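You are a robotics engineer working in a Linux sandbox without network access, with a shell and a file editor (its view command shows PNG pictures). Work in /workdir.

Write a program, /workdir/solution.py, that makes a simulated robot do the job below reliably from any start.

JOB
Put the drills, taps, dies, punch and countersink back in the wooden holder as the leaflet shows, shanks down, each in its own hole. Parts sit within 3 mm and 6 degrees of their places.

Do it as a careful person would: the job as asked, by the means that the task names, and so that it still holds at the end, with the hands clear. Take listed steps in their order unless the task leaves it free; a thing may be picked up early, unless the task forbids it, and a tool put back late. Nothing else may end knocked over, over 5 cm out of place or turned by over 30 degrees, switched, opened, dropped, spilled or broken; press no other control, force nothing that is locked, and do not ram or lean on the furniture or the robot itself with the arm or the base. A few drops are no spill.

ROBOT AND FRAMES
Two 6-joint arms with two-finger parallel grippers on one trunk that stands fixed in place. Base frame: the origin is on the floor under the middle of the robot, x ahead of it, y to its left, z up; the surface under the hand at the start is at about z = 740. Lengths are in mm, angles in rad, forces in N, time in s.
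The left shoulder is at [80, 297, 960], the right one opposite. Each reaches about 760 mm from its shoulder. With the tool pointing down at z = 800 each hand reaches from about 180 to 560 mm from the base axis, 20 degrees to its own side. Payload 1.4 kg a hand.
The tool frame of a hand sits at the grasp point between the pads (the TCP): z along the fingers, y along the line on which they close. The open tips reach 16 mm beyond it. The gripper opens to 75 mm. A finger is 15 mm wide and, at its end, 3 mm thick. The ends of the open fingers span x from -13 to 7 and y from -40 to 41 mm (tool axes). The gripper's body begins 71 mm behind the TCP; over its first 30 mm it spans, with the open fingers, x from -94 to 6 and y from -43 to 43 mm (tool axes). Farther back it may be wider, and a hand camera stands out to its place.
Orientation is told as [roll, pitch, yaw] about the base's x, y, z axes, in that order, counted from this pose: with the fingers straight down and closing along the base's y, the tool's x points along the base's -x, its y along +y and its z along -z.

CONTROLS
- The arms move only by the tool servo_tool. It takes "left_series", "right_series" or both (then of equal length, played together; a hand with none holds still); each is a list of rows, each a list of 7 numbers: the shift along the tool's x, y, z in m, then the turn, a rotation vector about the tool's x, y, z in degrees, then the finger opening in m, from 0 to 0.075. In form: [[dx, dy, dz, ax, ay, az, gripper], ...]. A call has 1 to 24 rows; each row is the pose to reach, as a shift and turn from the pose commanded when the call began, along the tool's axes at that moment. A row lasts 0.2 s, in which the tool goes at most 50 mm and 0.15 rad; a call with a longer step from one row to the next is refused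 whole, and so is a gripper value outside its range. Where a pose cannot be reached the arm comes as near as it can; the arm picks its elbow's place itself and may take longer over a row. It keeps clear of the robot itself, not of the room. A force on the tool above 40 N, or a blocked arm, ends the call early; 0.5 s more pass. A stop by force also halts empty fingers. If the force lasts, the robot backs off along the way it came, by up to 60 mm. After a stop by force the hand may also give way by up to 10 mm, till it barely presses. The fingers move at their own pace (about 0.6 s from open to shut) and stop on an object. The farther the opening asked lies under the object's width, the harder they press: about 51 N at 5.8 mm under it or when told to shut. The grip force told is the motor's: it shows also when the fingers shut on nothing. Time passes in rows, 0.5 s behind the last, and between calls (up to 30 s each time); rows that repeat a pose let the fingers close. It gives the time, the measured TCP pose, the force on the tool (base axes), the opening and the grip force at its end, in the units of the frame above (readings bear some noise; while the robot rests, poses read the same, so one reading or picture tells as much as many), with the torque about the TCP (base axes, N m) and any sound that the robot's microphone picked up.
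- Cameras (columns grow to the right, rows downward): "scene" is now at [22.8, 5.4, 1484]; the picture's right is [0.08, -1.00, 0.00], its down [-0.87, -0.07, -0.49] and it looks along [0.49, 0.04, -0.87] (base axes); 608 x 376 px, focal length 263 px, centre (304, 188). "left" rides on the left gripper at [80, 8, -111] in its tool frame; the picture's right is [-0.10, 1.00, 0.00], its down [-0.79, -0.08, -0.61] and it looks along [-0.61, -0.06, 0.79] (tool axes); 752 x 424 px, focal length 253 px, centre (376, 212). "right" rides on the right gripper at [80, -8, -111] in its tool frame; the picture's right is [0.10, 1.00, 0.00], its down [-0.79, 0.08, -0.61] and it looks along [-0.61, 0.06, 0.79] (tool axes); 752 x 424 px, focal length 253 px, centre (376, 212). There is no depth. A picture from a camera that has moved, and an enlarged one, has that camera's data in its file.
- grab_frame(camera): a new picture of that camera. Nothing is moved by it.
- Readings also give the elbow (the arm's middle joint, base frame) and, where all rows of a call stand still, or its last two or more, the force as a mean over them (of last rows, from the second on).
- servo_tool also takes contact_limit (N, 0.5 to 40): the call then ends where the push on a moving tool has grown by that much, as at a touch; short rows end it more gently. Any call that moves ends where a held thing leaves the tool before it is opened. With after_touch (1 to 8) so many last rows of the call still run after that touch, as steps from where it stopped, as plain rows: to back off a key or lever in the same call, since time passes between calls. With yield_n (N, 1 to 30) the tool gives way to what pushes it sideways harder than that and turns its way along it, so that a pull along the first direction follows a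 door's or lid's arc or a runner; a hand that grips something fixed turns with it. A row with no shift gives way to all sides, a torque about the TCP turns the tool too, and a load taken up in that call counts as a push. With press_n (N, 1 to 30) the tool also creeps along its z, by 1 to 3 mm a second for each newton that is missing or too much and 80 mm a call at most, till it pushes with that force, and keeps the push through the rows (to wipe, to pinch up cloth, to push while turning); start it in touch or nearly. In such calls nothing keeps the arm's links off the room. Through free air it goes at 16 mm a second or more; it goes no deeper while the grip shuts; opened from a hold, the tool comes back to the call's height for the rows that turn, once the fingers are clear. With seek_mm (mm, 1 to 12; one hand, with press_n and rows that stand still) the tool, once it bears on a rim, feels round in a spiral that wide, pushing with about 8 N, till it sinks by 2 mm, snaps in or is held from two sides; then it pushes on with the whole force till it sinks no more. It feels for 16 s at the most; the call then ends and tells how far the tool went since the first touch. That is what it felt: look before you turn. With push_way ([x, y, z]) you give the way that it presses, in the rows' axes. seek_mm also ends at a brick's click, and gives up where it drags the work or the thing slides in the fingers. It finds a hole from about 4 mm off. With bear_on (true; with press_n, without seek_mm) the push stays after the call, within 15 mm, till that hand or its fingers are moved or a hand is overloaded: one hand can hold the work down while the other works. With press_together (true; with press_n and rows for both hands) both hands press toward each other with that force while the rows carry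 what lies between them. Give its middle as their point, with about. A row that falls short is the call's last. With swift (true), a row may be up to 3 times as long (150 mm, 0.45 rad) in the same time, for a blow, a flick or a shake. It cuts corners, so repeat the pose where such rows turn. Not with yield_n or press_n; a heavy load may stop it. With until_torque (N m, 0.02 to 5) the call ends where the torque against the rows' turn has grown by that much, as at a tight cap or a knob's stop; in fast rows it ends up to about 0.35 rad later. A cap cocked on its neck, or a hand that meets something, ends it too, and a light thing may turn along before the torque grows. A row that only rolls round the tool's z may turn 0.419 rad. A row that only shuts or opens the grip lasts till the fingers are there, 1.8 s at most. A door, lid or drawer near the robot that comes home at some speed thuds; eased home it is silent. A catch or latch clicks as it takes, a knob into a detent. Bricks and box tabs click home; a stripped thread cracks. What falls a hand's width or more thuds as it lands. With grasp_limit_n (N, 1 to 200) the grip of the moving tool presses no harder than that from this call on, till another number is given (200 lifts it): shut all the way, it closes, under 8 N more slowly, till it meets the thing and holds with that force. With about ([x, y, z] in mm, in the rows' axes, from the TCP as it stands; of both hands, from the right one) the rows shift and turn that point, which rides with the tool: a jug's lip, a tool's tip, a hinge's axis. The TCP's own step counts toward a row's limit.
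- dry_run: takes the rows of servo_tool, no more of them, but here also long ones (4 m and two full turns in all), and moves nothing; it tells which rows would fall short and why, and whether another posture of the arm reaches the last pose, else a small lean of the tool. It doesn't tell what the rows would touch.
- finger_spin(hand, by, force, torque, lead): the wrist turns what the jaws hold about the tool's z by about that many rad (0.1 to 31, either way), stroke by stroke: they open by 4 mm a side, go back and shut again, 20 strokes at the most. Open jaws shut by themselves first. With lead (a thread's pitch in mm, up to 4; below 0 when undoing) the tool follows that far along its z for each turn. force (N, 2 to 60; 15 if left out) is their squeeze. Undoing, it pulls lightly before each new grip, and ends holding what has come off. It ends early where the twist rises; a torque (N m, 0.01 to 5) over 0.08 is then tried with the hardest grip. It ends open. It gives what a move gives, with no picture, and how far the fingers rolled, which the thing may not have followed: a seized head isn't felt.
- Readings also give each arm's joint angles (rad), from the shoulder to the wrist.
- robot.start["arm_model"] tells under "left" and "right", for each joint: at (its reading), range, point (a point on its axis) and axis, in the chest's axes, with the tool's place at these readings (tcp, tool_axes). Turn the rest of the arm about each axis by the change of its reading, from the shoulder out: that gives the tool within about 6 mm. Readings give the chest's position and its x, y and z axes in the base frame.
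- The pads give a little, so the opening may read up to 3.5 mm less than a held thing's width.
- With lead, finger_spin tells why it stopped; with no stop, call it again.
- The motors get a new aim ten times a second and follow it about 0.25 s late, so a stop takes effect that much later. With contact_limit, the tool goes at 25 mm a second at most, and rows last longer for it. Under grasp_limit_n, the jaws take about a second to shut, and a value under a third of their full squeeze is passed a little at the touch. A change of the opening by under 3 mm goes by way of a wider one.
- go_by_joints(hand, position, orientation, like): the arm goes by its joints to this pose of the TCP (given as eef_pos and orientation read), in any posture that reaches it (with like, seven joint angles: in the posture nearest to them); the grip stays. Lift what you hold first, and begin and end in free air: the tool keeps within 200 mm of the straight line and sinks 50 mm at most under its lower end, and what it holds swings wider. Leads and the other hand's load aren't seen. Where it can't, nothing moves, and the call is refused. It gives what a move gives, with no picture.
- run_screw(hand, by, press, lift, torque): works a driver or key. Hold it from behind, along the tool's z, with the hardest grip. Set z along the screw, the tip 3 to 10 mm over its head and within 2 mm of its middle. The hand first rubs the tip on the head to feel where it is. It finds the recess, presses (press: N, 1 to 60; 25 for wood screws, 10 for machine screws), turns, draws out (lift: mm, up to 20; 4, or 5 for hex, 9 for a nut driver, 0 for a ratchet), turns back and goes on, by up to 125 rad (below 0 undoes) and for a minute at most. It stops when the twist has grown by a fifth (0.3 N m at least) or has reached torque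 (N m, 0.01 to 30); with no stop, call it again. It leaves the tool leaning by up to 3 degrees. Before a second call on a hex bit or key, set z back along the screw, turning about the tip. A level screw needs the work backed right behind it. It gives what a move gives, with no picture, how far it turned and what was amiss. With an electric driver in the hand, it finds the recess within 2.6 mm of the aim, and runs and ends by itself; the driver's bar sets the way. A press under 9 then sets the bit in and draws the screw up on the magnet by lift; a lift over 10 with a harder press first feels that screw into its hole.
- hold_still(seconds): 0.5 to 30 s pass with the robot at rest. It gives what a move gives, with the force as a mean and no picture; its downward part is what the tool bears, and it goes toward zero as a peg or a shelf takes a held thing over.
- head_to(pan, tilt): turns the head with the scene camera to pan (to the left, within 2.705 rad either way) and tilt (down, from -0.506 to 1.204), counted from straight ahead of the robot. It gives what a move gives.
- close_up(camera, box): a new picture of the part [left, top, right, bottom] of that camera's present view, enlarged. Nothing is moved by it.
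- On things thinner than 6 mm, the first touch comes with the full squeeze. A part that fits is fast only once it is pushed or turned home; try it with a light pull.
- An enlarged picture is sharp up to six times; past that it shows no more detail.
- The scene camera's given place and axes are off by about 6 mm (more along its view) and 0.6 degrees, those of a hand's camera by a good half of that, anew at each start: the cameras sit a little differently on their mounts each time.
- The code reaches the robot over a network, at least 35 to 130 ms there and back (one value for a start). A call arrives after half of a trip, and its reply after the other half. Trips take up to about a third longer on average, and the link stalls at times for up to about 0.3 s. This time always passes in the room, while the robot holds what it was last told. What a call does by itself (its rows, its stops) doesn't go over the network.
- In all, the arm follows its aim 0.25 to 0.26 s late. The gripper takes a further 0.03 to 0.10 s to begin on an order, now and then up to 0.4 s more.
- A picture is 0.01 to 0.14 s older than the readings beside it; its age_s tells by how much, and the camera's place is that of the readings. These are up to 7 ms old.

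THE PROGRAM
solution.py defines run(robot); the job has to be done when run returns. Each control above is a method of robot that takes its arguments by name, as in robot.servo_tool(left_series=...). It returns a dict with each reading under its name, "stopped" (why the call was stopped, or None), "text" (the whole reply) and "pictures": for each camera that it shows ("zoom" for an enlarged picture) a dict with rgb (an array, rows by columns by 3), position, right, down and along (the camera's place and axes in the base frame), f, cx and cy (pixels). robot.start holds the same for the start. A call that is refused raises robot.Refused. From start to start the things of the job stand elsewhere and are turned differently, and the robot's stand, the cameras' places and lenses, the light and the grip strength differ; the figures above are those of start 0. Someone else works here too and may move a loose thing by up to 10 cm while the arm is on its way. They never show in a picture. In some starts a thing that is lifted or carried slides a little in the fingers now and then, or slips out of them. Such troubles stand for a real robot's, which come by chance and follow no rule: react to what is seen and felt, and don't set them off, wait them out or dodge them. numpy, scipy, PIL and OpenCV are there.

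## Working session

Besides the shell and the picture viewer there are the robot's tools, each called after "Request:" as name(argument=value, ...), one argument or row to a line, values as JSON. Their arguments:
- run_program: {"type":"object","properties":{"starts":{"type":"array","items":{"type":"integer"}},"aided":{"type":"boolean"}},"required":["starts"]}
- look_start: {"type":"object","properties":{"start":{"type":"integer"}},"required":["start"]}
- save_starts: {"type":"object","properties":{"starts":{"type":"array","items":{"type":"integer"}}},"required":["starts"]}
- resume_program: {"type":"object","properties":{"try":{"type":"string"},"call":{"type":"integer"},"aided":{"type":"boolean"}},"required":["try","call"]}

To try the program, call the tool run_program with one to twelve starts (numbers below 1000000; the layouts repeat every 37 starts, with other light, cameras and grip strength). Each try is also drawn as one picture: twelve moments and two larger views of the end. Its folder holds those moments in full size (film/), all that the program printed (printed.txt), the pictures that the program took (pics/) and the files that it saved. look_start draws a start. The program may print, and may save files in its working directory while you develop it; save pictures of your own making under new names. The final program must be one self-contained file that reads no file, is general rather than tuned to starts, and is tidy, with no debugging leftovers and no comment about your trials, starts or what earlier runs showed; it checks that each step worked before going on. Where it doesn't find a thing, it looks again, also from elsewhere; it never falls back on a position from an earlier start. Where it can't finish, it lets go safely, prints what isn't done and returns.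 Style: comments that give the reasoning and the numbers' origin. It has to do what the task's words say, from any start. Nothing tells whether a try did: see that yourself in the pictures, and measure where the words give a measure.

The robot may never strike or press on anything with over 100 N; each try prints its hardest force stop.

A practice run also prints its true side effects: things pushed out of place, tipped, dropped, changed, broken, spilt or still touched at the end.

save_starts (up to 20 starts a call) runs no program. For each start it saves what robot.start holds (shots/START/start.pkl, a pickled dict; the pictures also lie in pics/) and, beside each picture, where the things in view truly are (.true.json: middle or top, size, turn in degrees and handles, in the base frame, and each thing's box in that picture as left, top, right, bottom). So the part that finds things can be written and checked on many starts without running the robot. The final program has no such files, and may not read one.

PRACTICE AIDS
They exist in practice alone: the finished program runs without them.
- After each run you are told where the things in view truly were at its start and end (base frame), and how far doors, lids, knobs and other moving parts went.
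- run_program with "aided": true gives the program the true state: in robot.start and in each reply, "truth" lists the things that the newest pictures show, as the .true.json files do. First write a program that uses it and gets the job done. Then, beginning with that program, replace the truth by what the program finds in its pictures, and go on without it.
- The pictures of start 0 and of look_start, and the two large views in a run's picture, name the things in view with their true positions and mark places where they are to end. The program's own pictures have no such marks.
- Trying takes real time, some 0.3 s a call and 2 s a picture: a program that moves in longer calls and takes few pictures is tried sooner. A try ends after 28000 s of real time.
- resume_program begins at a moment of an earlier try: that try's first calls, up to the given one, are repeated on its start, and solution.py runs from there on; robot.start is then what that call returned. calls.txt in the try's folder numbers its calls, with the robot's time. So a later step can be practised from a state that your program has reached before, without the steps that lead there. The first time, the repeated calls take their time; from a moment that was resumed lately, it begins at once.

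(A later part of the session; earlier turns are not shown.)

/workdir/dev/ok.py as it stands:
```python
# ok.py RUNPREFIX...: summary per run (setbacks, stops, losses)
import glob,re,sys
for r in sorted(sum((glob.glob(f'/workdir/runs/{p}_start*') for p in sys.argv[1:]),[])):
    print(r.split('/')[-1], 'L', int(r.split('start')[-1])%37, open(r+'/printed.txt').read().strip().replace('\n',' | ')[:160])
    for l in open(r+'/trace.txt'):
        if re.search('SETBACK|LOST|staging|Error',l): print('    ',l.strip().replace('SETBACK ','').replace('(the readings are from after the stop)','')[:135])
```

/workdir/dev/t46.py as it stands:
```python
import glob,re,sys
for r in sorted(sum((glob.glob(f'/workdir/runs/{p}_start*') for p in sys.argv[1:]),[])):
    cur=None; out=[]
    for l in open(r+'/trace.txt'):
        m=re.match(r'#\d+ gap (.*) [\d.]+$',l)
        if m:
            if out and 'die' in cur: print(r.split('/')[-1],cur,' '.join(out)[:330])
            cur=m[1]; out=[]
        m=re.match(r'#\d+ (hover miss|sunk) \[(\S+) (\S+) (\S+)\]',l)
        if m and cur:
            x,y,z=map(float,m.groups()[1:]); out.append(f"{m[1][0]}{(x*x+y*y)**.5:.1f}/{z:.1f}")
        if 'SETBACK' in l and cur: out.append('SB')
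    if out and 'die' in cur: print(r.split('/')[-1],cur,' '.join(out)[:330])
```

Request:
run_program(
  starts=[125,128,129,130,131,133,134],
  aided=true,
)

```text
start 125: the program ran to its end; ended at 480 s after 618 calls; force stops 0; side effects: none; picture: runs/034_start125/film.png
truly, at the start (base frame, mm): smallest twist drill middle [460.0, 204.0, 782.0], turned -83.0 degrees; smallest thread tap middle [368.0, 235.0, 773.0], turned -43.0 degrees; small twist drill middle [373.0, 193.0, 784.0], turned -3.0 degrees; small thread tap middle [455.0, 245.0, 780.0], turned 37.0 degrees; large twist drill middle [499.0, 250.0, 789.0], turned 77.0 degrees; large thread tap middle [504.0, 209.0, 782.0], turned 117.0 degrees; largest twist drill middle [324.0, 230.0, 798.0], turned 157.0 degrees; largest thread tap middle [416.0, 198.0, 785.0], turned -163.0 degrees; red dot punch middle [411.0, 240.0, 789.0], turned -123.0 degrees; gold countersink middle [396.0, 345.0, 767.0], turned 150.0 degrees; smallest thread die middle [487.0, -291.0, 744.0], turned -146.0 degrees; small thread die middle [406.0, -157.0, 745.0], turned 121.0 degrees; large thread die middle [323.0, -188.0, 747.0], turned -107.0 degrees; largest thread die middle [457.0, -233.0, 749.0], turned 172.0 degrees; door lever middle [139.0, 522.0, 1021.0], turned to -0.0 degrees (shut 0.0, open 40.0); white wash rack middle [414.0, 219.0, 752.0], turned -83.0 degrees
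truly, at the end (base frame, mm): smallest twist drill middle [542.0, 133.0, 785.0], turned -89.0 degrees; smallest thread tap middle [500.0, 134.0, 776.0], turned -52.0 degrees; small twist drill middle [542.0, 88.0, 787.0], turned -8.0 degrees; small thread tap middle [500.0, 87.0, 783.0], turned 19.0 degrees; large twist drill middle [542.0, 36.0, 792.0], turned 49.0 degrees; large thread tap middle [500.0, 35.0, 785.0], turned 98.0 degrees; largest twist drill middle [542.0, -23.0, 802.0], turned 136.0 degrees; largest thread tap middle [500.0, -22.0, 788.0], turned -173.0 degrees; red dot punch middle [542.0, -77.0, 792.0], turned -139.0 degrees; gold countersink middle [499.0, -76.0, 775.0], turned 80.0 degrees; smallest thread die middle [453.0, 134.0, 759.0], turned -108.0 degrees; small thread die middle [453.0, 88.0, 760.0], turned 123.0 degrees; large thread die middle [452.0, 35.0, 762.0], turned -113.0 degrees; largest thread die middle [452.0, -23.0, 764.0], turned 165.0 degrees; white wash rack middle [413.0, 219.0, 752.0], turned -83.0 degrees; pin link middle [345.0, -378.0, 760.0], turned -83.0 degrees
truly, parts that move: door lever turns from 0 (shut) to 40 (open) degrees: -0 at the start, -0 to -0 on the way, -0 at the end
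All the parts are in the holder.
calls 618 clock 480 real 686 seated 14 setbacks 3 lost 2

start 128: the program ran to its end; ended at 452 s after 522 calls; force stops 0; side effects: none; picture: runs/034_start128/film.png
truly, at the start (base frame, mm): smallest twist drill middle [405.0, 283.0, 782.0], turned -86.0 degrees; smallest thread tap middle [314.0, 319.0, 773.0], turned -46.0 degrees; small twist drill middle [317.0, 277.0, 784.0], turned -6.0 degrees; small thread tap middle [402.0, 325.0, 780.0], turned 34.0 degrees; large twist drill middle [445.0, 328.0, 789.0], turned 74.0 degrees; large thread tap middle [449.0, 286.0, 782.0], turned 114.0 degrees; largest twist drill middle [270.0, 315.0, 798.0], turned 154.0 degrees; largest thread tap middle [361.0, 280.0, 785.0], turned -166.0 degrees; red dot punch middle [358.0, 322.0, 789.0], turned -126.0 degrees; gold countersink middle [331.0, 216.0, 767.0], turned -158.0 degrees; smallest thread die middle [416.0, -114.0, 744.0], turned 39.0 degrees; small thread die middle [266.0, -62.0, 745.0], turned 152.0 degrees; large thread die middle [294.0, 39.0, 747.0], turned 37.0 degrees; largest thread die middle [345.0, -219.0, 749.0], turned -130.0 degrees; door lever middle [39.0, 522.0, 1021.0], turned to -0.0 degrees (shut 0.0, open 40.0); white wash rack middle [359.0, 301.0, 752.0], turned -86.0 degrees
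truly, at the end (base frame, mm): smallest twist drill middle [442.0, 133.0, 785.0], turned -108.0 degrees; smallest thread tap middle [400.0, 134.0, 776.0], turned -74.0 degrees; small twist drill middle [442.0, 88.0, 787.0], turned -32.0 degrees; small thread tap middle [400.0, 88.0, 783.0], turned -3.0 degrees; large twist drill middle [442.0, 35.0, 792.0], turned 35.0 degrees; large thread tap middle [400.0, 36.0, 785.0], turned 76.0 degrees; largest twist drill middle [442.0, -22.0, 802.0], turned 76.0 degrees; largest thread tap middle [400.0, -23.0, 788.0], turned 163.0 degrees; red dot punch middle [442.0, -77.0, 792.0], turned -157.0 degrees; gold countersink middle [399.0, -76.0, 775.0], turned 159.0 degrees; smallest thread die middle [353.0, 134.0, 759.0], turned 6.0 degrees; small thread die middle [352.0, 87.0, 760.0], turned -174.0 degrees; large thread die middle [352.0, 35.0, 762.0], turned 44.0 degrees; largest thread die middle [351.0, -22.0, 764.0], turned -134.0 degrees; white wash rack middle [359.0, 301.0, 752.0], turned -86.0 degrees; pin link middle [313.0, -384.0, 760.0], turned -95.0 degrees
truly, parts that move: door lever turns from 0 (shut) to 40 (open) degrees: -0 at the start, -0 to -0 on the way, -0 at the end
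All the parts are in the holder.
calls 522 clock 452 real 622 seated 14 setbacks 0 lost 0

start 129: the program ran to its end; ended at 428 s after 517 calls; force stops 0; side effects: none; picture: runs/034_start129/film.png
truly, at the start (base frame, mm): smallest twist drill middle [468.0, 216.0, 782.0], turned -56.0 degrees; smallest thread tap middle [371.0, 202.0, 773.0], turned -16.0 degrees; small twist drill middle [394.0, 167.0, 784.0], turned 24.0 degrees; small thread tap middle [444.0, 250.0, 780.0], turned 64.0 degrees; large twist drill middle [481.0, 275.0, 789.0], turned 104.0 degrees; large thread tap middle [504.0, 240.0, 782.0], turned 144.0 degrees; largest twist drill middle [335.0, 177.0, 798.0], turned -176.0 degrees; largest thread tap middle [431.0, 191.0, 785.0], turned -136.0 degrees; red dot punch middle [408.0, 226.0, 789.0], turned -96.0 degrees; gold countersink middle [627.0, 275.0, 767.0], turned -133.0 degrees; smallest thread die middle [319.0, -4.0, 744.0], turned -134.0 degrees; small thread die middle [335.0, -315.0, 745.0], turned -83.0 degrees; large thread die middle [418.0, -182.0, 747.0], turned -75.0 degrees; largest thread die middle [332.0, -181.0, 749.0], turned 105.0 degrees; white wash rack middle [419.0, 209.0, 752.0], turned -56.0 degrees; door lever middle [139.0, 472.0, 1021.0], turned to -0.0 degrees (shut 0.0, open 40.0)
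truly, at the end (base frame, mm): smallest twist drill middle [542.0, 84.0, 785.0], turned -46.0 degrees; smallest thread tap middle [500.0, 84.0, 776.0], turned -24.0 degrees; small twist drill middle [542.0, 38.0, 787.0], turned 17.0 degrees; small thread tap middle [500.0, 38.0, 783.0], turned 42.0 degrees; large twist drill middle [542.0, -14.0, 792.0], turned 74.0 degrees; large thread tap middle [500.0, -14.0, 785.0], turned 117.0 degrees; largest twist drill middle [542.0, -72.0, 802.0], turned 158.0 degrees; largest thread tap middle [500.0, -72.0, 788.0], turned -150.0 degrees; red dot punch middle [542.0, -126.0, 792.0], turned -114.0 degrees; gold countersink middle [500.0, -126.0, 775.0], turned -155.0 degrees; smallest thread die middle [452.0, 83.0, 759.0], turned -113.0 degrees; small thread die middle [453.0, 38.0, 760.0], turned -51.0 degrees; large thread die middle [452.0, -14.0, 762.0], turned -107.0 degrees; largest thread die middle [453.0, -72.0, 764.0], turned 102.0 degrees; white wash rack middle [419.0, 208.0, 752.0], turned -56.0 degrees; pin link middle [345.0, -428.0, 760.0], turned -83.0 degrees
truly, parts that move: door lever turns from 0 (shut) to 40 (open) degrees: -0 at the start, -0 to -0 on the way, -0 at the end
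All the parts are in the holder.
calls 517 clock 428 real 580 seated 14 setbacks 0 lost 0

start 130: the program ran to its end; ended at 446 s after 555 calls; force stops 0; side effects: none; picture: runs/034_start130/film.png
truly, at the start (base frame, mm): smallest twist drill middle [468.0, 284.0, 782.0], turned -89.0 degrees; smallest thread tap middle [379.0, 324.0, 773.0], turned -49.0 degrees; small twist drill middle [380.0, 282.0, 784.0], turned -9.0 degrees; small thread tap middle [467.0, 326.0, 780.0], turned 31.0 degrees; large twist drill middle [511.0, 327.0, 789.0], turned 71.0 degrees; large thread tap middle [512.0, 285.0, 782.0], turned 111.0 degrees; largest twist drill middle [335.0, 324.0, 798.0], turned 151.0 degrees; largest thread tap middle [424.0, 283.0, 785.0], turned -169.0 degrees; red dot punch middle [423.0, 325.0, 789.0], turned -129.0 degrees; gold countersink middle [315.0, 143.0, 767.0], turned -35.0 degrees; smallest thread die middle [343.0, 53.0, 744.0], turned 90.0 degrees; small thread die middle [477.0, -246.0, 745.0], turned 103.0 degrees; large thread die middle [445.0, -160.0, 747.0], turned 22.0 degrees; largest thread die middle [348.0, -301.0, 749.0], turned -163.0 degrees; white wash rack middle [424.0, 304.0, 752.0], turned -89.0 degrees; door lever middle [89.0, 522.0, 1021.0], turned to -0.0 degrees (shut 0.0, open 40.0)
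truly, at the end (base frame, mm): smallest twist drill middle [492.0, 133.0, 785.0], turned -107.0 degrees; smallest thread tap middle [450.0, 133.0, 776.0], turned -74.0 degrees; small twist drill middle [492.0, 87.0, 787.0], turned -32.0 degrees; small thread tap middle [450.0, 88.0, 783.0], turned -1.0 degrees; large twist drill middle [492.0, 35.0, 792.0], turned 37.0 degrees; large thread tap middle [450.0, 35.0, 785.0], turned 78.0 degrees; largest twist drill middle [492.0, -22.0, 802.0], turned 109.0 degrees; largest thread tap middle [450.0, -23.0, 788.0], turned 155.0 degrees; red dot punch middle [492.0, -76.0, 792.0], turned -165.0 degrees; gold countersink middle [450.0, -76.0, 775.0], turned -27.0 degrees; smallest thread die middle [403.0, 134.0, 759.0], turned 64.0 degrees; small thread die middle [403.0, 88.0, 760.0], turned 124.0 degrees; large thread die middle [403.0, 36.0, 762.0], turned 27.0 degrees; largest thread die middle [402.0, -22.0, 764.0], turned -133.0 degrees; white wash rack middle [423.0, 304.0, 752.0], turned -89.0 degrees; pin link middle [295.0, -378.0, 760.0], turned -83.0 degrees
truly, parts that move: door lever turns from 0 (shut) to 40 (open) degrees: -0 at the start, -0 to -0 on the way, -0 at the end
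All the parts are in the holder.
calls 555 clock 446 real 629 seated 14 setbacks 1 lost 0

start 131: the program ran to its end; ended at 403 s after 486 calls; force stops 0; side effects: none; picture: runs/034_start131/film.png
truly, at the start (base frame, mm): smallest twist drill middle [490.0, 236.0, 782.0], turned -63.0 degrees; smallest thread tap middle [392.0, 233.0, 773.0], turned -23.0 degrees; small twist drill middle [412.0, 196.0, 784.0], turned 17.0 degrees; small thread tap middle [470.0, 274.0, 780.0], turned 57.0 degrees; large twist drill middle [510.0, 294.0, 789.0], turned 97.0 degrees; large thread tap middle [529.0, 257.0, 782.0], turned 137.0 degrees; largest twist drill middle [353.0, 213.0, 798.0], turned 177.0 degrees; largest thread tap middle [451.0, 216.0, 785.0], turned -143.0 degrees; red dot punch middle [431.0, 254.0, 789.0], turned -103.0 degrees; gold countersink middle [318.0, 103.0, 767.0], turned -81.0 degrees; smallest thread die middle [375.0, -292.0, 744.0], turned -63.0 degrees; small thread die middle [341.0, 43.0, 745.0], turned 29.0 degrees; large thread die middle [419.0, -204.0, 747.0], turned 121.0 degrees; largest thread die middle [508.0, -125.0, 749.0], turned 18.0 degrees; white wash rack middle [441.0, 235.0, 752.0], turned -63.0 degrees; pin link middle [345.0, -378.0, 760.0], turned -83.0 degrees
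truly, at the end (base frame, mm): smallest twist drill middle [542.0, 133.0, 785.0], turned -84.0 degrees; smallest thread tap middle [500.0, 134.0, 776.0], turned -32.0 degrees; small twist drill middle [543.0, 88.0, 787.0], turned 11.0 degrees; small thread tap middle [500.0, 87.0, 783.0], turned 36.0 degrees; large twist drill middle [542.0, 35.0, 792.0], turned 70.0 degrees; large thread tap middle [500.0, 36.0, 785.0], turned 110.0 degrees; largest twist drill middle [542.0, -22.0, 802.0], turned 161.0 degrees; largest thread tap middle [500.0, -23.0, 788.0], turned -167.0 degrees; red dot punch middle [542.0, -76.0, 792.0], turned -126.0 degrees; gold countersink middle [500.0, -76.0, 775.0], turned -64.0 degrees; smallest thread die middle [452.0, 134.0, 759.0], turned -14.0 degrees; small thread die middle [453.0, 88.0, 760.0], turned 42.0 degrees; large thread die middle [451.0, 35.0, 762.0], turned 136.0 degrees; largest thread die middle [452.0, -23.0, 764.0], turned -59.0 degrees; white wash rack middle [441.0, 235.0, 752.0], turned -63.0 degrees; pin link middle [345.0, -378.0, 760.0], turned -83.0 degrees
truly, parts that move: door lever turns from 0 (shut) to 40 (open) degrees: -0 at the start, -0 to -0 on the way, -0 at the end
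All the parts are in the holder.
calls 486 clock 403 real 513 seated 14 setbacks 0 lost 0

start 133: the program ran to its end; ended at 407 s after 496 calls; force stops 0; side effects: none; picture: runs/034_start133/film.png
truly, at the start (base frame, mm): smallest twist drill middle [582.0, 295.0, 782.0], turned -76.0 degrees; smallest thread tap middle [486.0, 315.0, 773.0], turned -36.0 degrees; small twist drill middle [496.0, 274.0, 784.0], turned 4.0 degrees; small thread tap middle [571.0, 336.0, 780.0], turned 44.0 degrees; large twist drill middle [614.0, 347.0, 789.0], turned 84.0 degrees; large thread tap middle [624.0, 306.0, 782.0], turned 124.0 degrees; largest twist drill middle [443.0, 304.0, 798.0], turned 164.0 degrees; largest thread tap middle [539.0, 285.0, 785.0], turned -156.0 degrees; red dot punch middle [529.0, 326.0, 789.0], turned -116.0 degrees; gold countersink middle [415.0, 149.0, 767.0], turned -94.0 degrees; smallest thread die middle [406.0, 22.0, 744.0], turned 67.0 degrees; small thread die middle [429.0, -170.0, 745.0], turned -30.0 degrees; large thread die middle [510.0, -131.0, 747.0], turned -170.0 degrees; largest thread die middle [409.0, -59.0, 749.0], turned 95.0 degrees; white wash rack middle [534.0, 305.0, 752.0], turned -76.0 degrees; door lever middle [189.0, 522.0, 1021.0], turned to -0.0 degrees (shut 0.0, open 40.0)
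truly, at the end (base frame, mm): smallest twist drill middle [592.0, 133.0, 785.0], turned -92.0 degrees; smallest thread tap middle [550.0, 134.0, 776.0], turned -59.0 degrees; small twist drill middle [592.0, 88.0, 787.0], turned -14.0 degrees; small thread tap middle [551.0, 88.0, 783.0], turned 17.0 degrees; large twist drill middle [592.0, 36.0, 792.0], turned 52.0 degrees; large thread tap middle [550.0, 35.0, 785.0], turned 96.0 degrees; largest twist drill middle [592.0, -23.0, 802.0], turned 132.0 degrees; largest thread tap middle [550.0, -22.0, 788.0], turned 173.0 degrees; red dot punch middle [592.0, -76.0, 792.0], turned -144.0 degrees; gold countersink middle [550.0, -76.0, 775.0], turned -97.0 degrees; smallest thread die middle [503.0, 134.0, 759.0], turned 84.0 degrees; small thread die middle [501.0, 88.0, 760.0], turned -26.0 degrees; large thread die middle [502.0, 36.0, 762.0], turned 146.0 degrees; largest thread die middle [502.0, -22.0, 764.0], turned 82.0 degrees; pin link middle [395.0, -378.0, 760.0], turned -83.0 degrees; pin link middle [463.0, -384.0, 760.0], turned -95.0 degrees
truly, parts that move: door lever turns from 0 (shut) to 40 (open) degrees: -0 at the start, -0 to -0 on the way, -0 at the end
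All the parts are in the holder.
calls 496 clock 407 real 524 seated 14 setbacks 1 lost 0

start 134: the program ran to its end; ended at 396 s after 504 calls; force stops 0; side effects: none; picture: runs/034_start134/film.png
truly, at the start (base frame, mm): smallest twist drill middle [551.0, 202.0, 782.0], turned -108.0 degrees; smallest thread tap middle [480.0, 269.0, 773.0], turned -68.0 degrees; small twist drill middle [467.0, 229.0, 784.0], turned -28.0 degrees; small thread tap middle [564.0, 242.0, 780.0], turned 12.0 degrees; large twist drill middle [605.0, 228.0, 789.0], turned 52.0 degrees; large thread tap middle [593.0, 188.0, 782.0], turned 92.0 degrees; largest twist drill middle [438.0, 282.0, 798.0], turned 132.0 degrees; largest thread tap middle [509.0, 215.0, 785.0], turned 172.0 degrees; red dot punch middle [522.0, 255.0, 789.0], turned -148.0 degrees; gold countersink middle [371.0, 257.0, 767.0], turned -173.0 degrees; smallest thread die middle [388.0, -135.0, 744.0], turned -165.0 degrees; small thread die middle [383.0, -43.0, 745.0], turned 10.0 degrees; large thread die middle [505.0, -165.0, 747.0], turned -18.0 degrees; largest thread die middle [618.0, -203.0, 749.0], turned 95.0 degrees; pin link middle [395.0, -378.0, 760.0], turned -83.0 degrees; roller link middle [420.0, -470.0, 754.0], turned -76.0 degrees
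truly, at the end (base frame, mm): smallest twist drill middle [592.0, 134.0, 785.0], turned -114.0 degrees; smallest thread tap middle [550.0, 134.0, 776.0], turned -82.0 degrees; small twist drill middle [592.0, 87.0, 787.0], turned -39.0 degrees; small thread tap middle [550.0, 88.0, 783.0], turned -5.0 degrees; large twist drill middle [592.0, 35.0, 792.0], turned 33.0 degrees; large thread tap middle [550.0, 36.0, 785.0], turned 76.0 degrees; largest twist drill middle [592.0, -23.0, 802.0], turned 104.0 degrees; largest thread tap middle [550.0, -23.0, 788.0], turned 150.0 degrees; red dot punch middle [592.0, -77.0, 792.0], turned -175.0 degrees; gold countersink middle [550.0, -76.0, 775.0], turned 167.0 degrees; smallest thread die middle [502.0, 134.0, 759.0], turned -143.0 degrees; small thread die middle [502.0, 88.0, 760.0], turned 3.0 degrees; large thread die middle [502.0, 36.0, 762.0], turned -29.0 degrees; largest thread die middle [502.0, -22.0, 764.0], turned 108.0 degrees; pin link middle [395.0, -378.0, 760.0], turned -83.0 degrees; white wash rack middle [514.0, 235.0, 752.0], turned -108.0 degrees
truly, parts that move: door lever turns from 0 (shut) to 40 (open) degrees: -0 at the start, -0 to -0 on the way, -0 at the end
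All the parts are in the holder.
calls 504 clock 396 real 530 seated 14 setbacks 1 lost 0
```

```bash
cd /workdir/dev; python3 ok.py 034 | grep -v "setbacks 0 lost 0"; python3 t46.py 034 | awk 'NF>12' | cut -c1-260
```

```text
034_start125 L 14 All the parts are in the holder. | calls 618 clock 480 real 686 seated 14 setbacks 3 lost 2
     #72 the left arm was stopped: stopped in row 1 (left hand): the held thing left the tool; the commanded pose is now the measured one
     #73 LOST 10.2 mm drill [1.86 117.61 41.49] 0
     #137 the 10.2 mm drill is not where it was
     #510 the right arm was stopped: stopped in row 1 (right hand): the held thing left the tool; the commanded pose is now the measured one
     #511 LOST M16 die [-43 -156.58 37.1] 0
034_start130 L 19 All the parts are in the holder. | calls 555 clock 446 real 629 seated 14 setbacks 1 lost 0
     #206 the M16 tap is not where it was
034_start133 L 22 All the parts are in the holder. | calls 496 clock 407 real 524 seated 14 setbacks 1 lost 0
     #421 the M10 die is not where it was
034_start134 L 23 All the parts are in the holder. | calls 504 clock 396 real 530 seated 14 setbacks 1 lost 0
     #130 the 6.8 mm drill is not where it was
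034_start130 M12 die h1.6/3.3 h1.8/2.1 h2.3/5.1 h0.8/4.7 s1.2/-0.8 s1.1/-0.8 s1.0/-0.9 s1.0/-0.9 s0.9/-1.1 h0.9/3.6 s1.2/-0.9 s1.0/-2.5
```

Request:
run_program(
  starts=[137,139,141,142,144,145,147],
  aided=true,
)

```text
start 137: the program ran to its end; ended at 439 s after 544 calls; force stops 0; side effects: none; picture: runs/035_start137/film.png
truly, at the start (base frame, mm): smallest twist drill middle [517.0, 282.0, 782.0], turned -74.0 degrees; smallest thread tap middle [421.0, 297.0, 773.0], turned -34.0 degrees; small twist drill middle [433.0, 257.0, 784.0], turned 6.0 degrees; small thread tap middle [505.0, 322.0, 780.0], turned 46.0 degrees; large twist drill middle [548.0, 334.0, 789.0], turned 86.0 degrees; large thread tap middle [559.0, 294.0, 782.0], turned 126.0 degrees; largest twist drill middle [379.0, 285.0, 798.0], turned 166.0 degrees; largest thread tap middle [475.0, 269.0, 785.0], turned -154.0 degrees; red dot punch middle [463.0, 310.0, 789.0], turned -114.0 degrees; gold countersink middle [346.0, 139.0, 767.0], turned 53.0 degrees; smallest thread die middle [557.0, -241.0, 744.0], turned -147.0 degrees; small thread die middle [415.0, 19.0, 745.0], turned -156.0 degrees; large thread die middle [517.0, -182.0, 747.0], turned -129.0 degrees; largest thread die middle [425.0, -294.0, 749.0], turned 61.0 degrees; white wash rack middle [469.0, 289.0, 752.0], turned -74.0 degrees; pin link middle [395.0, -378.0, 760.0], turned -83.0 degrees
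truly, at the end (base frame, mm): smallest twist drill middle [592.0, 134.0, 785.0], turned -87.0 degrees; smallest thread tap middle [550.0, 134.0, 776.0], turned -55.0 degrees; small twist drill middle [592.0, 88.0, 787.0], turned -10.0 degrees; small thread tap middle [550.0, 88.0, 783.0], turned 20.0 degrees; large twist drill middle [592.0, 36.0, 792.0], turned 56.0 degrees; large thread tap middle [551.0, 36.0, 785.0], turned 99.0 degrees; largest twist drill middle [592.0, -22.0, 802.0], turned 136.0 degrees; largest thread tap middle [550.0, -22.0, 788.0], turned 177.0 degrees; red dot punch middle [592.0, -76.0, 792.0], turned -149.0 degrees; gold countersink middle [550.0, -76.0, 775.0], turned 53.0 degrees; smallest thread die middle [502.0, 134.0, 759.0], turned -110.0 degrees; small thread die middle [502.0, 87.0, 760.0], turned -145.0 degrees; large thread die middle [502.0, 36.0, 762.0], turned -116.0 degrees; largest thread die middle [502.0, -21.0, 764.0], turned 81.0 degrees; pin link middle [395.0, -378.0, 760.0], turned -83.0 degrees; white wash rack middle [469.0, 289.0, 752.0], turned -74.0 degrees
truly, parts that move: door lever turns from 0 (shut) to 40 (open) degrees: -0 at the start, -0 to -0 on the way, -0 at the end
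All the parts are in the holder.
calls 544 clock 439 real 580 seated 14 setbacks 0 lost 0

start 139: the program ran to its end; ended at 392 s after 477 calls; force stops 0; side effects: none; picture: runs/035_start139/film.png
truly, at the start (base frame, mm): smallest twist drill middle [456.0, 234.0, 782.0], turned -78.0 degrees; smallest thread tap middle [361.0, 256.0, 773.0], turned -38.0 degrees; small twist drill middle [370.0, 215.0, 784.0], turned 2.0 degrees; small thread tap middle [447.0, 275.0, 780.0], turned 42.0 degrees; large twist drill middle [490.0, 284.0, 789.0], turned 82.0 degrees; large thread tap middle [499.0, 243.0, 782.0], turned 122.0 degrees; largest twist drill middle [318.0, 246.0, 798.0], turned 162.0 degrees; largest thread tap middle [413.0, 224.0, 785.0], turned -158.0 degrees; red dot punch middle [404.0, 265.0, 789.0], turned -118.0 degrees; gold countersink middle [446.0, 144.0, 767.0], turned 117.0 degrees; smallest thread die middle [322.0, -324.0, 744.0], turned -21.0 degrees; small thread die middle [440.0, -247.0, 745.0], turned 70.0 degrees; large thread die middle [356.0, -201.0, 747.0], turned -111.0 degrees; largest thread die middle [337.0, -106.0, 749.0], turned -131.0 degrees; white wash rack middle [409.0, 245.0, 752.0], turned -78.0 degrees; door lever middle [89.0, 472.0, 1021.0], turned to -0.0 degrees (shut 0.0, open 40.0)
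truly, at the end (base frame, mm): smallest twist drill middle [492.0, 84.0, 785.0], turned -95.0 degrees; smallest thread tap middle [450.0, 83.0, 776.0], turned -59.0 degrees; small twist drill middle [493.0, 38.0, 787.0], turned -15.0 degrees; small thread tap middle [450.0, 37.0, 783.0], turned 13.0 degrees; large twist drill middle [492.0, -14.0, 792.0], turned 48.0 degrees; large thread tap middle [450.0, -15.0, 785.0], turned 92.0 degrees; largest twist drill middle [492.0, -72.0, 802.0], turned 131.0 degrees; largest thread tap middle [450.0, -72.0, 788.0], turned -179.0 degrees; red dot punch middle [492.0, -127.0, 792.0], turned -146.0 degrees; gold countersink middle [450.0, -126.0, 775.0], turned 71.0 degrees; smallest thread die middle [403.0, 84.0, 759.0], turned 50.0 degrees; small thread die middle [402.0, 37.0, 760.0], turned 96.0 degrees; large thread die middle [403.0, -14.0, 762.0], turned -100.0 degrees; largest thread die middle [403.0, -72.0, 764.0], turned -122.0 degrees; white wash rack middle [408.0, 245.0, 752.0], turned -78.0 degrees; pin link middle [295.0, -428.0, 760.0], turned -83.0 degrees
truly, parts that move: door lever turns from 0 (shut) to 40 (open) degrees: -0 at the start, -0 to -0 on the way, -0 at the end
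All the parts are in the holder.
calls 477 clock 392 real 491 seated 14 setbacks 0 lost 0

start 141: the program ran to its end; ended at 402 s after 504 calls; force stops 0; side effects: none; picture: runs/035_start141/film.png
truly, at the start (base frame, mm): smallest twist drill middle [478.0, 219.0, 782.0], turned -77.0 degrees; smallest thread tap middle [383.0, 240.0, 773.0], turned -37.0 degrees; small twist drill middle [392.0, 199.0, 784.0], turned 3.0 degrees; small thread tap middle [469.0, 260.0, 780.0], turned 43.0 degrees; large twist drill middle [512.0, 270.0, 789.0], turned 83.0 degrees; large thread tap middle [521.0, 229.0, 782.0], turned 123.0 degrees; largest twist drill middle [340.0, 231.0, 798.0], turned 163.0 degrees; largest thread tap middle [435.0, 209.0, 785.0], turned -157.0 degrees; red dot punch middle [426.0, 250.0, 789.0], turned -117.0 degrees; gold countersink middle [272.0, 310.0, 767.0], turned 85.0 degrees; smallest thread die middle [364.0, -212.0, 744.0], turned 132.0 degrees; small thread die middle [300.0, 99.0, 745.0], turned 62.0 degrees; large thread die middle [507.0, -203.0, 747.0], turned -161.0 degrees; largest thread die middle [323.0, -97.0, 749.0], turned -95.0 degrees; door lever middle [89.0, 522.0, 1021.0], turned to -0.0 degrees (shut 0.0, open 40.0); white wash rack middle [431.0, 230.0, 752.0], turned -77.0 degrees
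truly, at the end (base frame, mm): smallest twist drill middle [492.0, 134.0, 785.0], turned -89.0 degrees; smallest thread tap middle [450.0, 134.0, 776.0], turned -47.0 degrees; small twist drill middle [492.0, 87.0, 787.0], turned -6.0 degrees; small thread tap middle [450.0, 88.0, 783.0], turned 20.0 degrees; large twist drill middle [492.0, 36.0, 792.0], turned 55.0 degrees; large thread tap middle [450.0, 36.0, 785.0], turned 98.0 degrees; largest twist drill middle [492.0, -23.0, 802.0], turned 140.0 degrees; largest thread tap middle [450.0, -22.0, 788.0], turned -173.0 degrees; red dot punch middle [492.0, -76.0, 792.0], turned -140.0 degrees; gold countersink middle [450.0, -76.0, 775.0], turned -1.0 degrees; smallest thread die middle [402.0, 134.0, 759.0], turned 158.0 degrees; small thread die middle [402.0, 87.0, 760.0], turned 81.0 degrees; large thread die middle [402.0, 36.0, 762.0], turned -148.0 degrees; largest thread die middle [402.0, -21.0, 764.0], turned -113.0 degrees; white wash rack middle [430.0, 230.0, 752.0], turned -77.0 degrees; pin link middle [295.0, -378.0, 760.0], turned -83.0 degrees
truly, parts that move: door lever turns from 0 (shut) to 40 (open) degrees: -0 at the start, -0 to -0 on the way, -0 at the end
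All the parts are in the holder.
calls 504 clock 402 real 521 seated 14 setbacks 0 lost 0

start 142: the program ran to its end; ended at 415 s after 505 calls; force stops 0; side effects: none; picture: runs/035_start142/film.png
truly, at the start (base frame, mm): smallest twist drill middle [503.0, 179.0, 782.0], turned -89.0 degrees; smallest thread tap middle [414.0, 220.0, 773.0], turned -49.0 degrees; small twist drill middle [415.0, 178.0, 784.0], turned -9.0 degrees; small thread tap middle [502.0, 221.0, 780.0], turned 31.0 degrees; large twist drill middle [546.0, 222.0, 789.0], turned 71.0 degrees; large thread tap middle [547.0, 180.0, 782.0], turned 111.0 degrees; largest twist drill middle [370.0, 219.0, 798.0], turned 151.0 degrees; largest thread tap middle [459.0, 179.0, 785.0], turned -169.0 degrees; red dot punch middle [458.0, 221.0, 789.0], turned -129.0 degrees; gold countersink middle [412.0, 278.0, 767.0], turned -7.0 degrees; smallest thread die middle [514.0, -221.0, 744.0], turned 109.0 degrees; small thread die middle [391.0, -354.0, 745.0], turned 131.0 degrees; large thread die middle [417.0, -269.0, 747.0], turned -105.0 degrees; largest thread die middle [385.0, 37.0, 749.0], turned 105.0 degrees; door lever middle [139.0, 472.0, 1021.0], turned to -0.0 degrees (shut 0.0, open 40.0); white wash rack middle [459.0, 200.0, 752.0], turned -89.0 degrees
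truly, at the end (base frame, mm): smallest twist drill middle [542.0, 84.0, 785.0], turned -98.0 degrees; smallest thread tap middle [500.0, 84.0, 776.0], turned -64.0 degrees; small twist drill middle [542.0, 38.0, 787.0], turned -18.0 degrees; small thread tap middle [500.0, 38.0, 783.0], turned 11.0 degrees; large twist drill middle [542.0, -14.0, 792.0], turned 47.0 degrees; large thread tap middle [500.0, -14.0, 785.0], turned 91.0 degrees; largest twist drill middle [542.0, -72.0, 802.0], turned 128.0 degrees; largest thread tap middle [500.0, -72.0, 788.0], turned 178.0 degrees; red dot punch middle [542.0, -126.0, 792.0], turned -148.0 degrees; gold countersink middle [500.0, -126.0, 775.0], turned -27.0 degrees; smallest thread die middle [452.0, 84.0, 759.0], turned 142.0 degrees; small thread die middle [451.0, 38.0, 760.0], turned 170.0 degrees; large thread die middle [452.0, -14.0, 762.0], turned -84.0 degrees; largest thread die middle [452.0, -72.0, 764.0], turned 119.0 degrees; white wash rack middle [458.0, 200.0, 752.0], turned -89.0 degrees; pin link middle [345.0, -428.0, 760.0], turned -83.0 degrees
truly, parts that move: door lever turns from 0 (shut) to 40 (open) degrees: -0 at the start, -0 to -0 on the way, -0 at the end
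All the parts are in the holder.
calls 505 clock 415 real 524 seated 14 setbacks 0 lost 0

start 144: the program ran to its end; ended at 481 s after 545 calls; force stops 0; side effects: none; picture: runs/035_start144/film.png
truly, at the start (base frame, mm): smallest twist drill middle [525.0, 248.0, 782.0], turned -85.0 degrees; smallest thread tap middle [434.0, 281.0, 773.0], turned -45.0 degrees; small twist drill middle [438.0, 239.0, 784.0], turned -5.0 degrees; small thread tap middle [521.0, 290.0, 780.0], turned 35.0 degrees; large twist drill middle [565.0, 294.0, 789.0], turned 75.0 degrees; large thread tap middle [569.0, 252.0, 782.0], turned 115.0 degrees; largest twist drill middle [390.0, 277.0, 798.0], turned 155.0 degrees; largest thread tap middle [481.0, 244.0, 785.0], turned -165.0 degrees; red dot punch middle [478.0, 285.0, 789.0], turned -125.0 degrees; gold countersink middle [397.0, 148.0, 767.0], turned 10.0 degrees; smallest thread die middle [545.0, -283.0, 744.0], turned -27.0 degrees; small thread die middle [435.0, -104.0, 745.0], turned 62.0 degrees; large thread die middle [436.0, -28.0, 747.0], turned 3.0 degrees; largest thread die middle [393.0, -222.0, 749.0], turned 90.0 degrees; door lever middle [189.0, 522.0, 1021.0], turned to -0.0 degrees (shut 0.0, open 40.0); white wash rack middle [480.0, 264.0, 752.0], turned -85.0 degrees
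truly, at the end (base frame, mm): smallest twist drill middle [592.0, 133.0, 785.0], turned -96.0 degrees; smallest thread tap middle [550.0, 133.0, 776.0], turned -61.0 degrees; small twist drill middle [592.0, 88.0, 787.0], turned -18.0 degrees; small thread tap middle [550.0, 88.0, 783.0], turned 14.0 degrees; large twist drill middle [592.0, 35.0, 792.0], turned 49.0 degrees; large thread tap middle [550.0, 35.0, 785.0], turned 93.0 degrees; largest twist drill middle [592.0, -22.0, 802.0], turned 128.0 degrees; largest thread tap middle [550.0, -22.0, 788.0], turned 170.0 degrees; red dot punch middle [592.0, -77.0, 792.0], turned -147.0 degrees; gold countersink middle [550.0, -76.0, 775.0], turned 8.0 degrees; smallest thread die middle [502.0, 134.0, 759.0], turned 16.0 degrees; small thread die middle [503.0, 88.0, 760.0], turned 66.0 degrees; large thread die middle [502.0, 35.0, 762.0], turned 3.0 degrees; largest thread die middle [502.0, -22.0, 764.0], turned 100.0 degrees; white wash rack middle [479.0, 264.0, 752.0], turned -85.0 degrees; pin link middle [395.0, -378.0, 760.0], turned -83.0 degrees
truly, parts that move: door lever turns from 0 (shut) to 40 (open) degrees: -0 at the start, -0 to -0 on the way, -0 at the end
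All the parts are in the holder.
calls 545 clock 481 real 619 seated 14 setbacks 0 lost 0

start 145: the program ran to its end; ended at 527 s after 714 calls; force stops 0; side effects: none; picture: runs/035_start145/film.png
truly, at the start (base frame, mm): smallest twist drill middle [493.0, 194.0, 782.0], turned -100.0 degrees; smallest thread tap middle [414.0, 251.0, 773.0], turned -60.0 degrees; small twist drill middle [407.0, 210.0, 784.0], turned -20.0 degrees; small thread tap middle [501.0, 235.0, 780.0], turned 20.0 degrees; large twist drill middle [544.0, 227.0, 789.0], turned 60.0 degrees; large thread tap middle [537.0, 186.0, 782.0], turned 100.0 degrees; largest twist drill middle [371.0, 259.0, 798.0], turned 140.0 degrees; largest thread tap middle [450.0, 202.0, 785.0], turned 180.0 degrees; red dot punch middle [458.0, 243.0, 789.0], turned -140.0 degrees; gold countersink middle [393.0, 321.0, 767.0], turned -57.0 degrees; smallest thread die middle [416.0, 50.0, 744.0], turned 108.0 degrees; small thread die middle [439.0, 112.0, 745.0], turned -144.0 degrees; large thread die middle [477.0, -305.0, 747.0], turned 141.0 degrees; largest thread die middle [438.0, -53.0, 749.0], turned 107.0 degrees; white wash rack middle [454.0, 222.0, 752.0], turned -100.0 degrees; pin link middle [395.0, -378.0, 760.0], turned -83.0 degrees
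truly, at the end (base frame, mm): smallest twist drill middle [592.0, 134.0, 785.0], turned -104.0 degrees; smallest thread tap middle [550.0, 133.0, 776.0], turned -70.0 degrees; small twist drill middle [592.0, 87.0, 787.0], turned -29.0 degrees; small thread tap middle [550.0, 87.0, 783.0], turned 5.0 degrees; large twist drill middle [592.0, 36.0, 792.0], turned 44.0 degrees; large thread tap middle [550.0, 35.0, 785.0], turned 84.0 degrees; largest twist drill middle [592.0, -22.0, 802.0], turned 115.0 degrees; largest thread tap middle [550.0, -22.0, 788.0], turned 161.0 degrees; red dot punch middle [592.0, -76.0, 792.0], turned -168.0 degrees; gold countersink middle [550.0, -77.0, 775.0], turned -88.0 degrees; smallest thread die middle [503.0, 134.0, 759.0], turned 124.0 degrees; small thread die middle [502.0, 87.0, 760.0], turned -164.0 degrees; large thread die middle [502.0, 35.0, 762.0], turned 168.0 degrees; largest thread die middle [502.0, -22.0, 764.0], turned 126.0 degrees; white wash rack middle [453.0, 222.0, 752.0], turned -100.0 degrees; pin link middle [395.0, -378.0, 760.0], turned -83.0 degrees
truly, parts that move: door lever turns from 0 (shut) to 40 (open) degrees: -0 at the start, -0 to -0 on the way, -0 at the end
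All the parts are in the holder.
calls 714 clock 527 real 764 seated 14 setbacks 2 lost 0

start 147: the program ran to its end; ended at 385 s after 471 calls; force stops 0; side effects: none; picture: runs/035_start147/film.png
truly, at the start (base frame, mm): smallest twist drill middle [502.0, 277.0, 782.0], turned -100.0 degrees; smallest thread tap middle [422.0, 333.0, 773.0], turned -60.0 degrees; small twist drill middle [415.0, 291.0, 784.0], turned -20.0 degrees; small thread tap middle [509.0, 318.0, 780.0], turned 20.0 degrees; large twist drill middle [552.0, 311.0, 789.0], turned 60.0 degrees; large thread tap middle [545.0, 269.0, 782.0], turned 100.0 degrees; largest twist drill middle [379.0, 340.0, 798.0], turned 140.0 degrees; largest thread tap middle [458.0, 284.0, 785.0], turned -180.0 degrees; red dot punch middle [465.0, 325.0, 789.0], turned -140.0 degrees; gold countersink middle [430.0, 201.0, 767.0], turned 170.0 degrees; smallest thread die middle [333.0, -119.0, 744.0], turned 31.0 degrees; small thread die middle [492.0, -181.0, 745.0], turned 146.0 degrees; large thread die middle [342.0, 31.0, 747.0], turned 80.0 degrees; largest thread die middle [394.0, -238.0, 749.0], turned 44.0 degrees; door lever middle [139.0, 522.0, 1021.0], turned to -0.0 degrees (shut 0.0, open 40.0); white wash rack middle [462.0, 305.0, 752.0], turned -100.0 degrees
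truly, at the end (base frame, mm): smallest twist drill middle [542.0, 134.0, 785.0], turned -118.0 degrees; smallest thread tap middle [500.0, 133.0, 776.0], turned -88.0 degrees; small twist drill middle [542.0, 87.0, 787.0], turned -43.0 degrees; small thread tap middle [500.0, 88.0, 783.0], turned -8.0 degrees; large twist drill middle [542.0, 35.0, 792.0], turned 30.0 degrees; large thread tap middle [500.0, 36.0, 785.0], turned 76.0 degrees; largest twist drill middle [542.0, -22.0, 802.0], turned 98.0 degrees; largest thread tap middle [500.0, -22.0, 788.0], turned 156.0 degrees; red dot punch middle [542.0, -76.0, 792.0], turned -171.0 degrees; gold countersink middle [500.0, -76.0, 775.0], turned 163.0 degrees; smallest thread die middle [452.0, 134.0, 759.0], turned 34.0 degrees; small thread die middle [453.0, 88.0, 760.0], turned 165.0 degrees; large thread die middle [453.0, 36.0, 762.0], turned 100.0 degrees; largest thread die middle [451.0, -22.0, 764.0], turned 48.0 degrees; white wash rack middle [461.0, 304.0, 752.0], turned -100.0 degrees; pin link middle [345.0, -378.0, 760.0], turned -83.0 degrees
truly, parts that move: door lever turns from 0 (shut) to 40 (open) degrees: -0 at the start, -0 to -0 on the way, -0 at the end
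All the parts are in the holder.
calls 471 clock 385 real 496 seated 14 setbacks 0 lost 0
```

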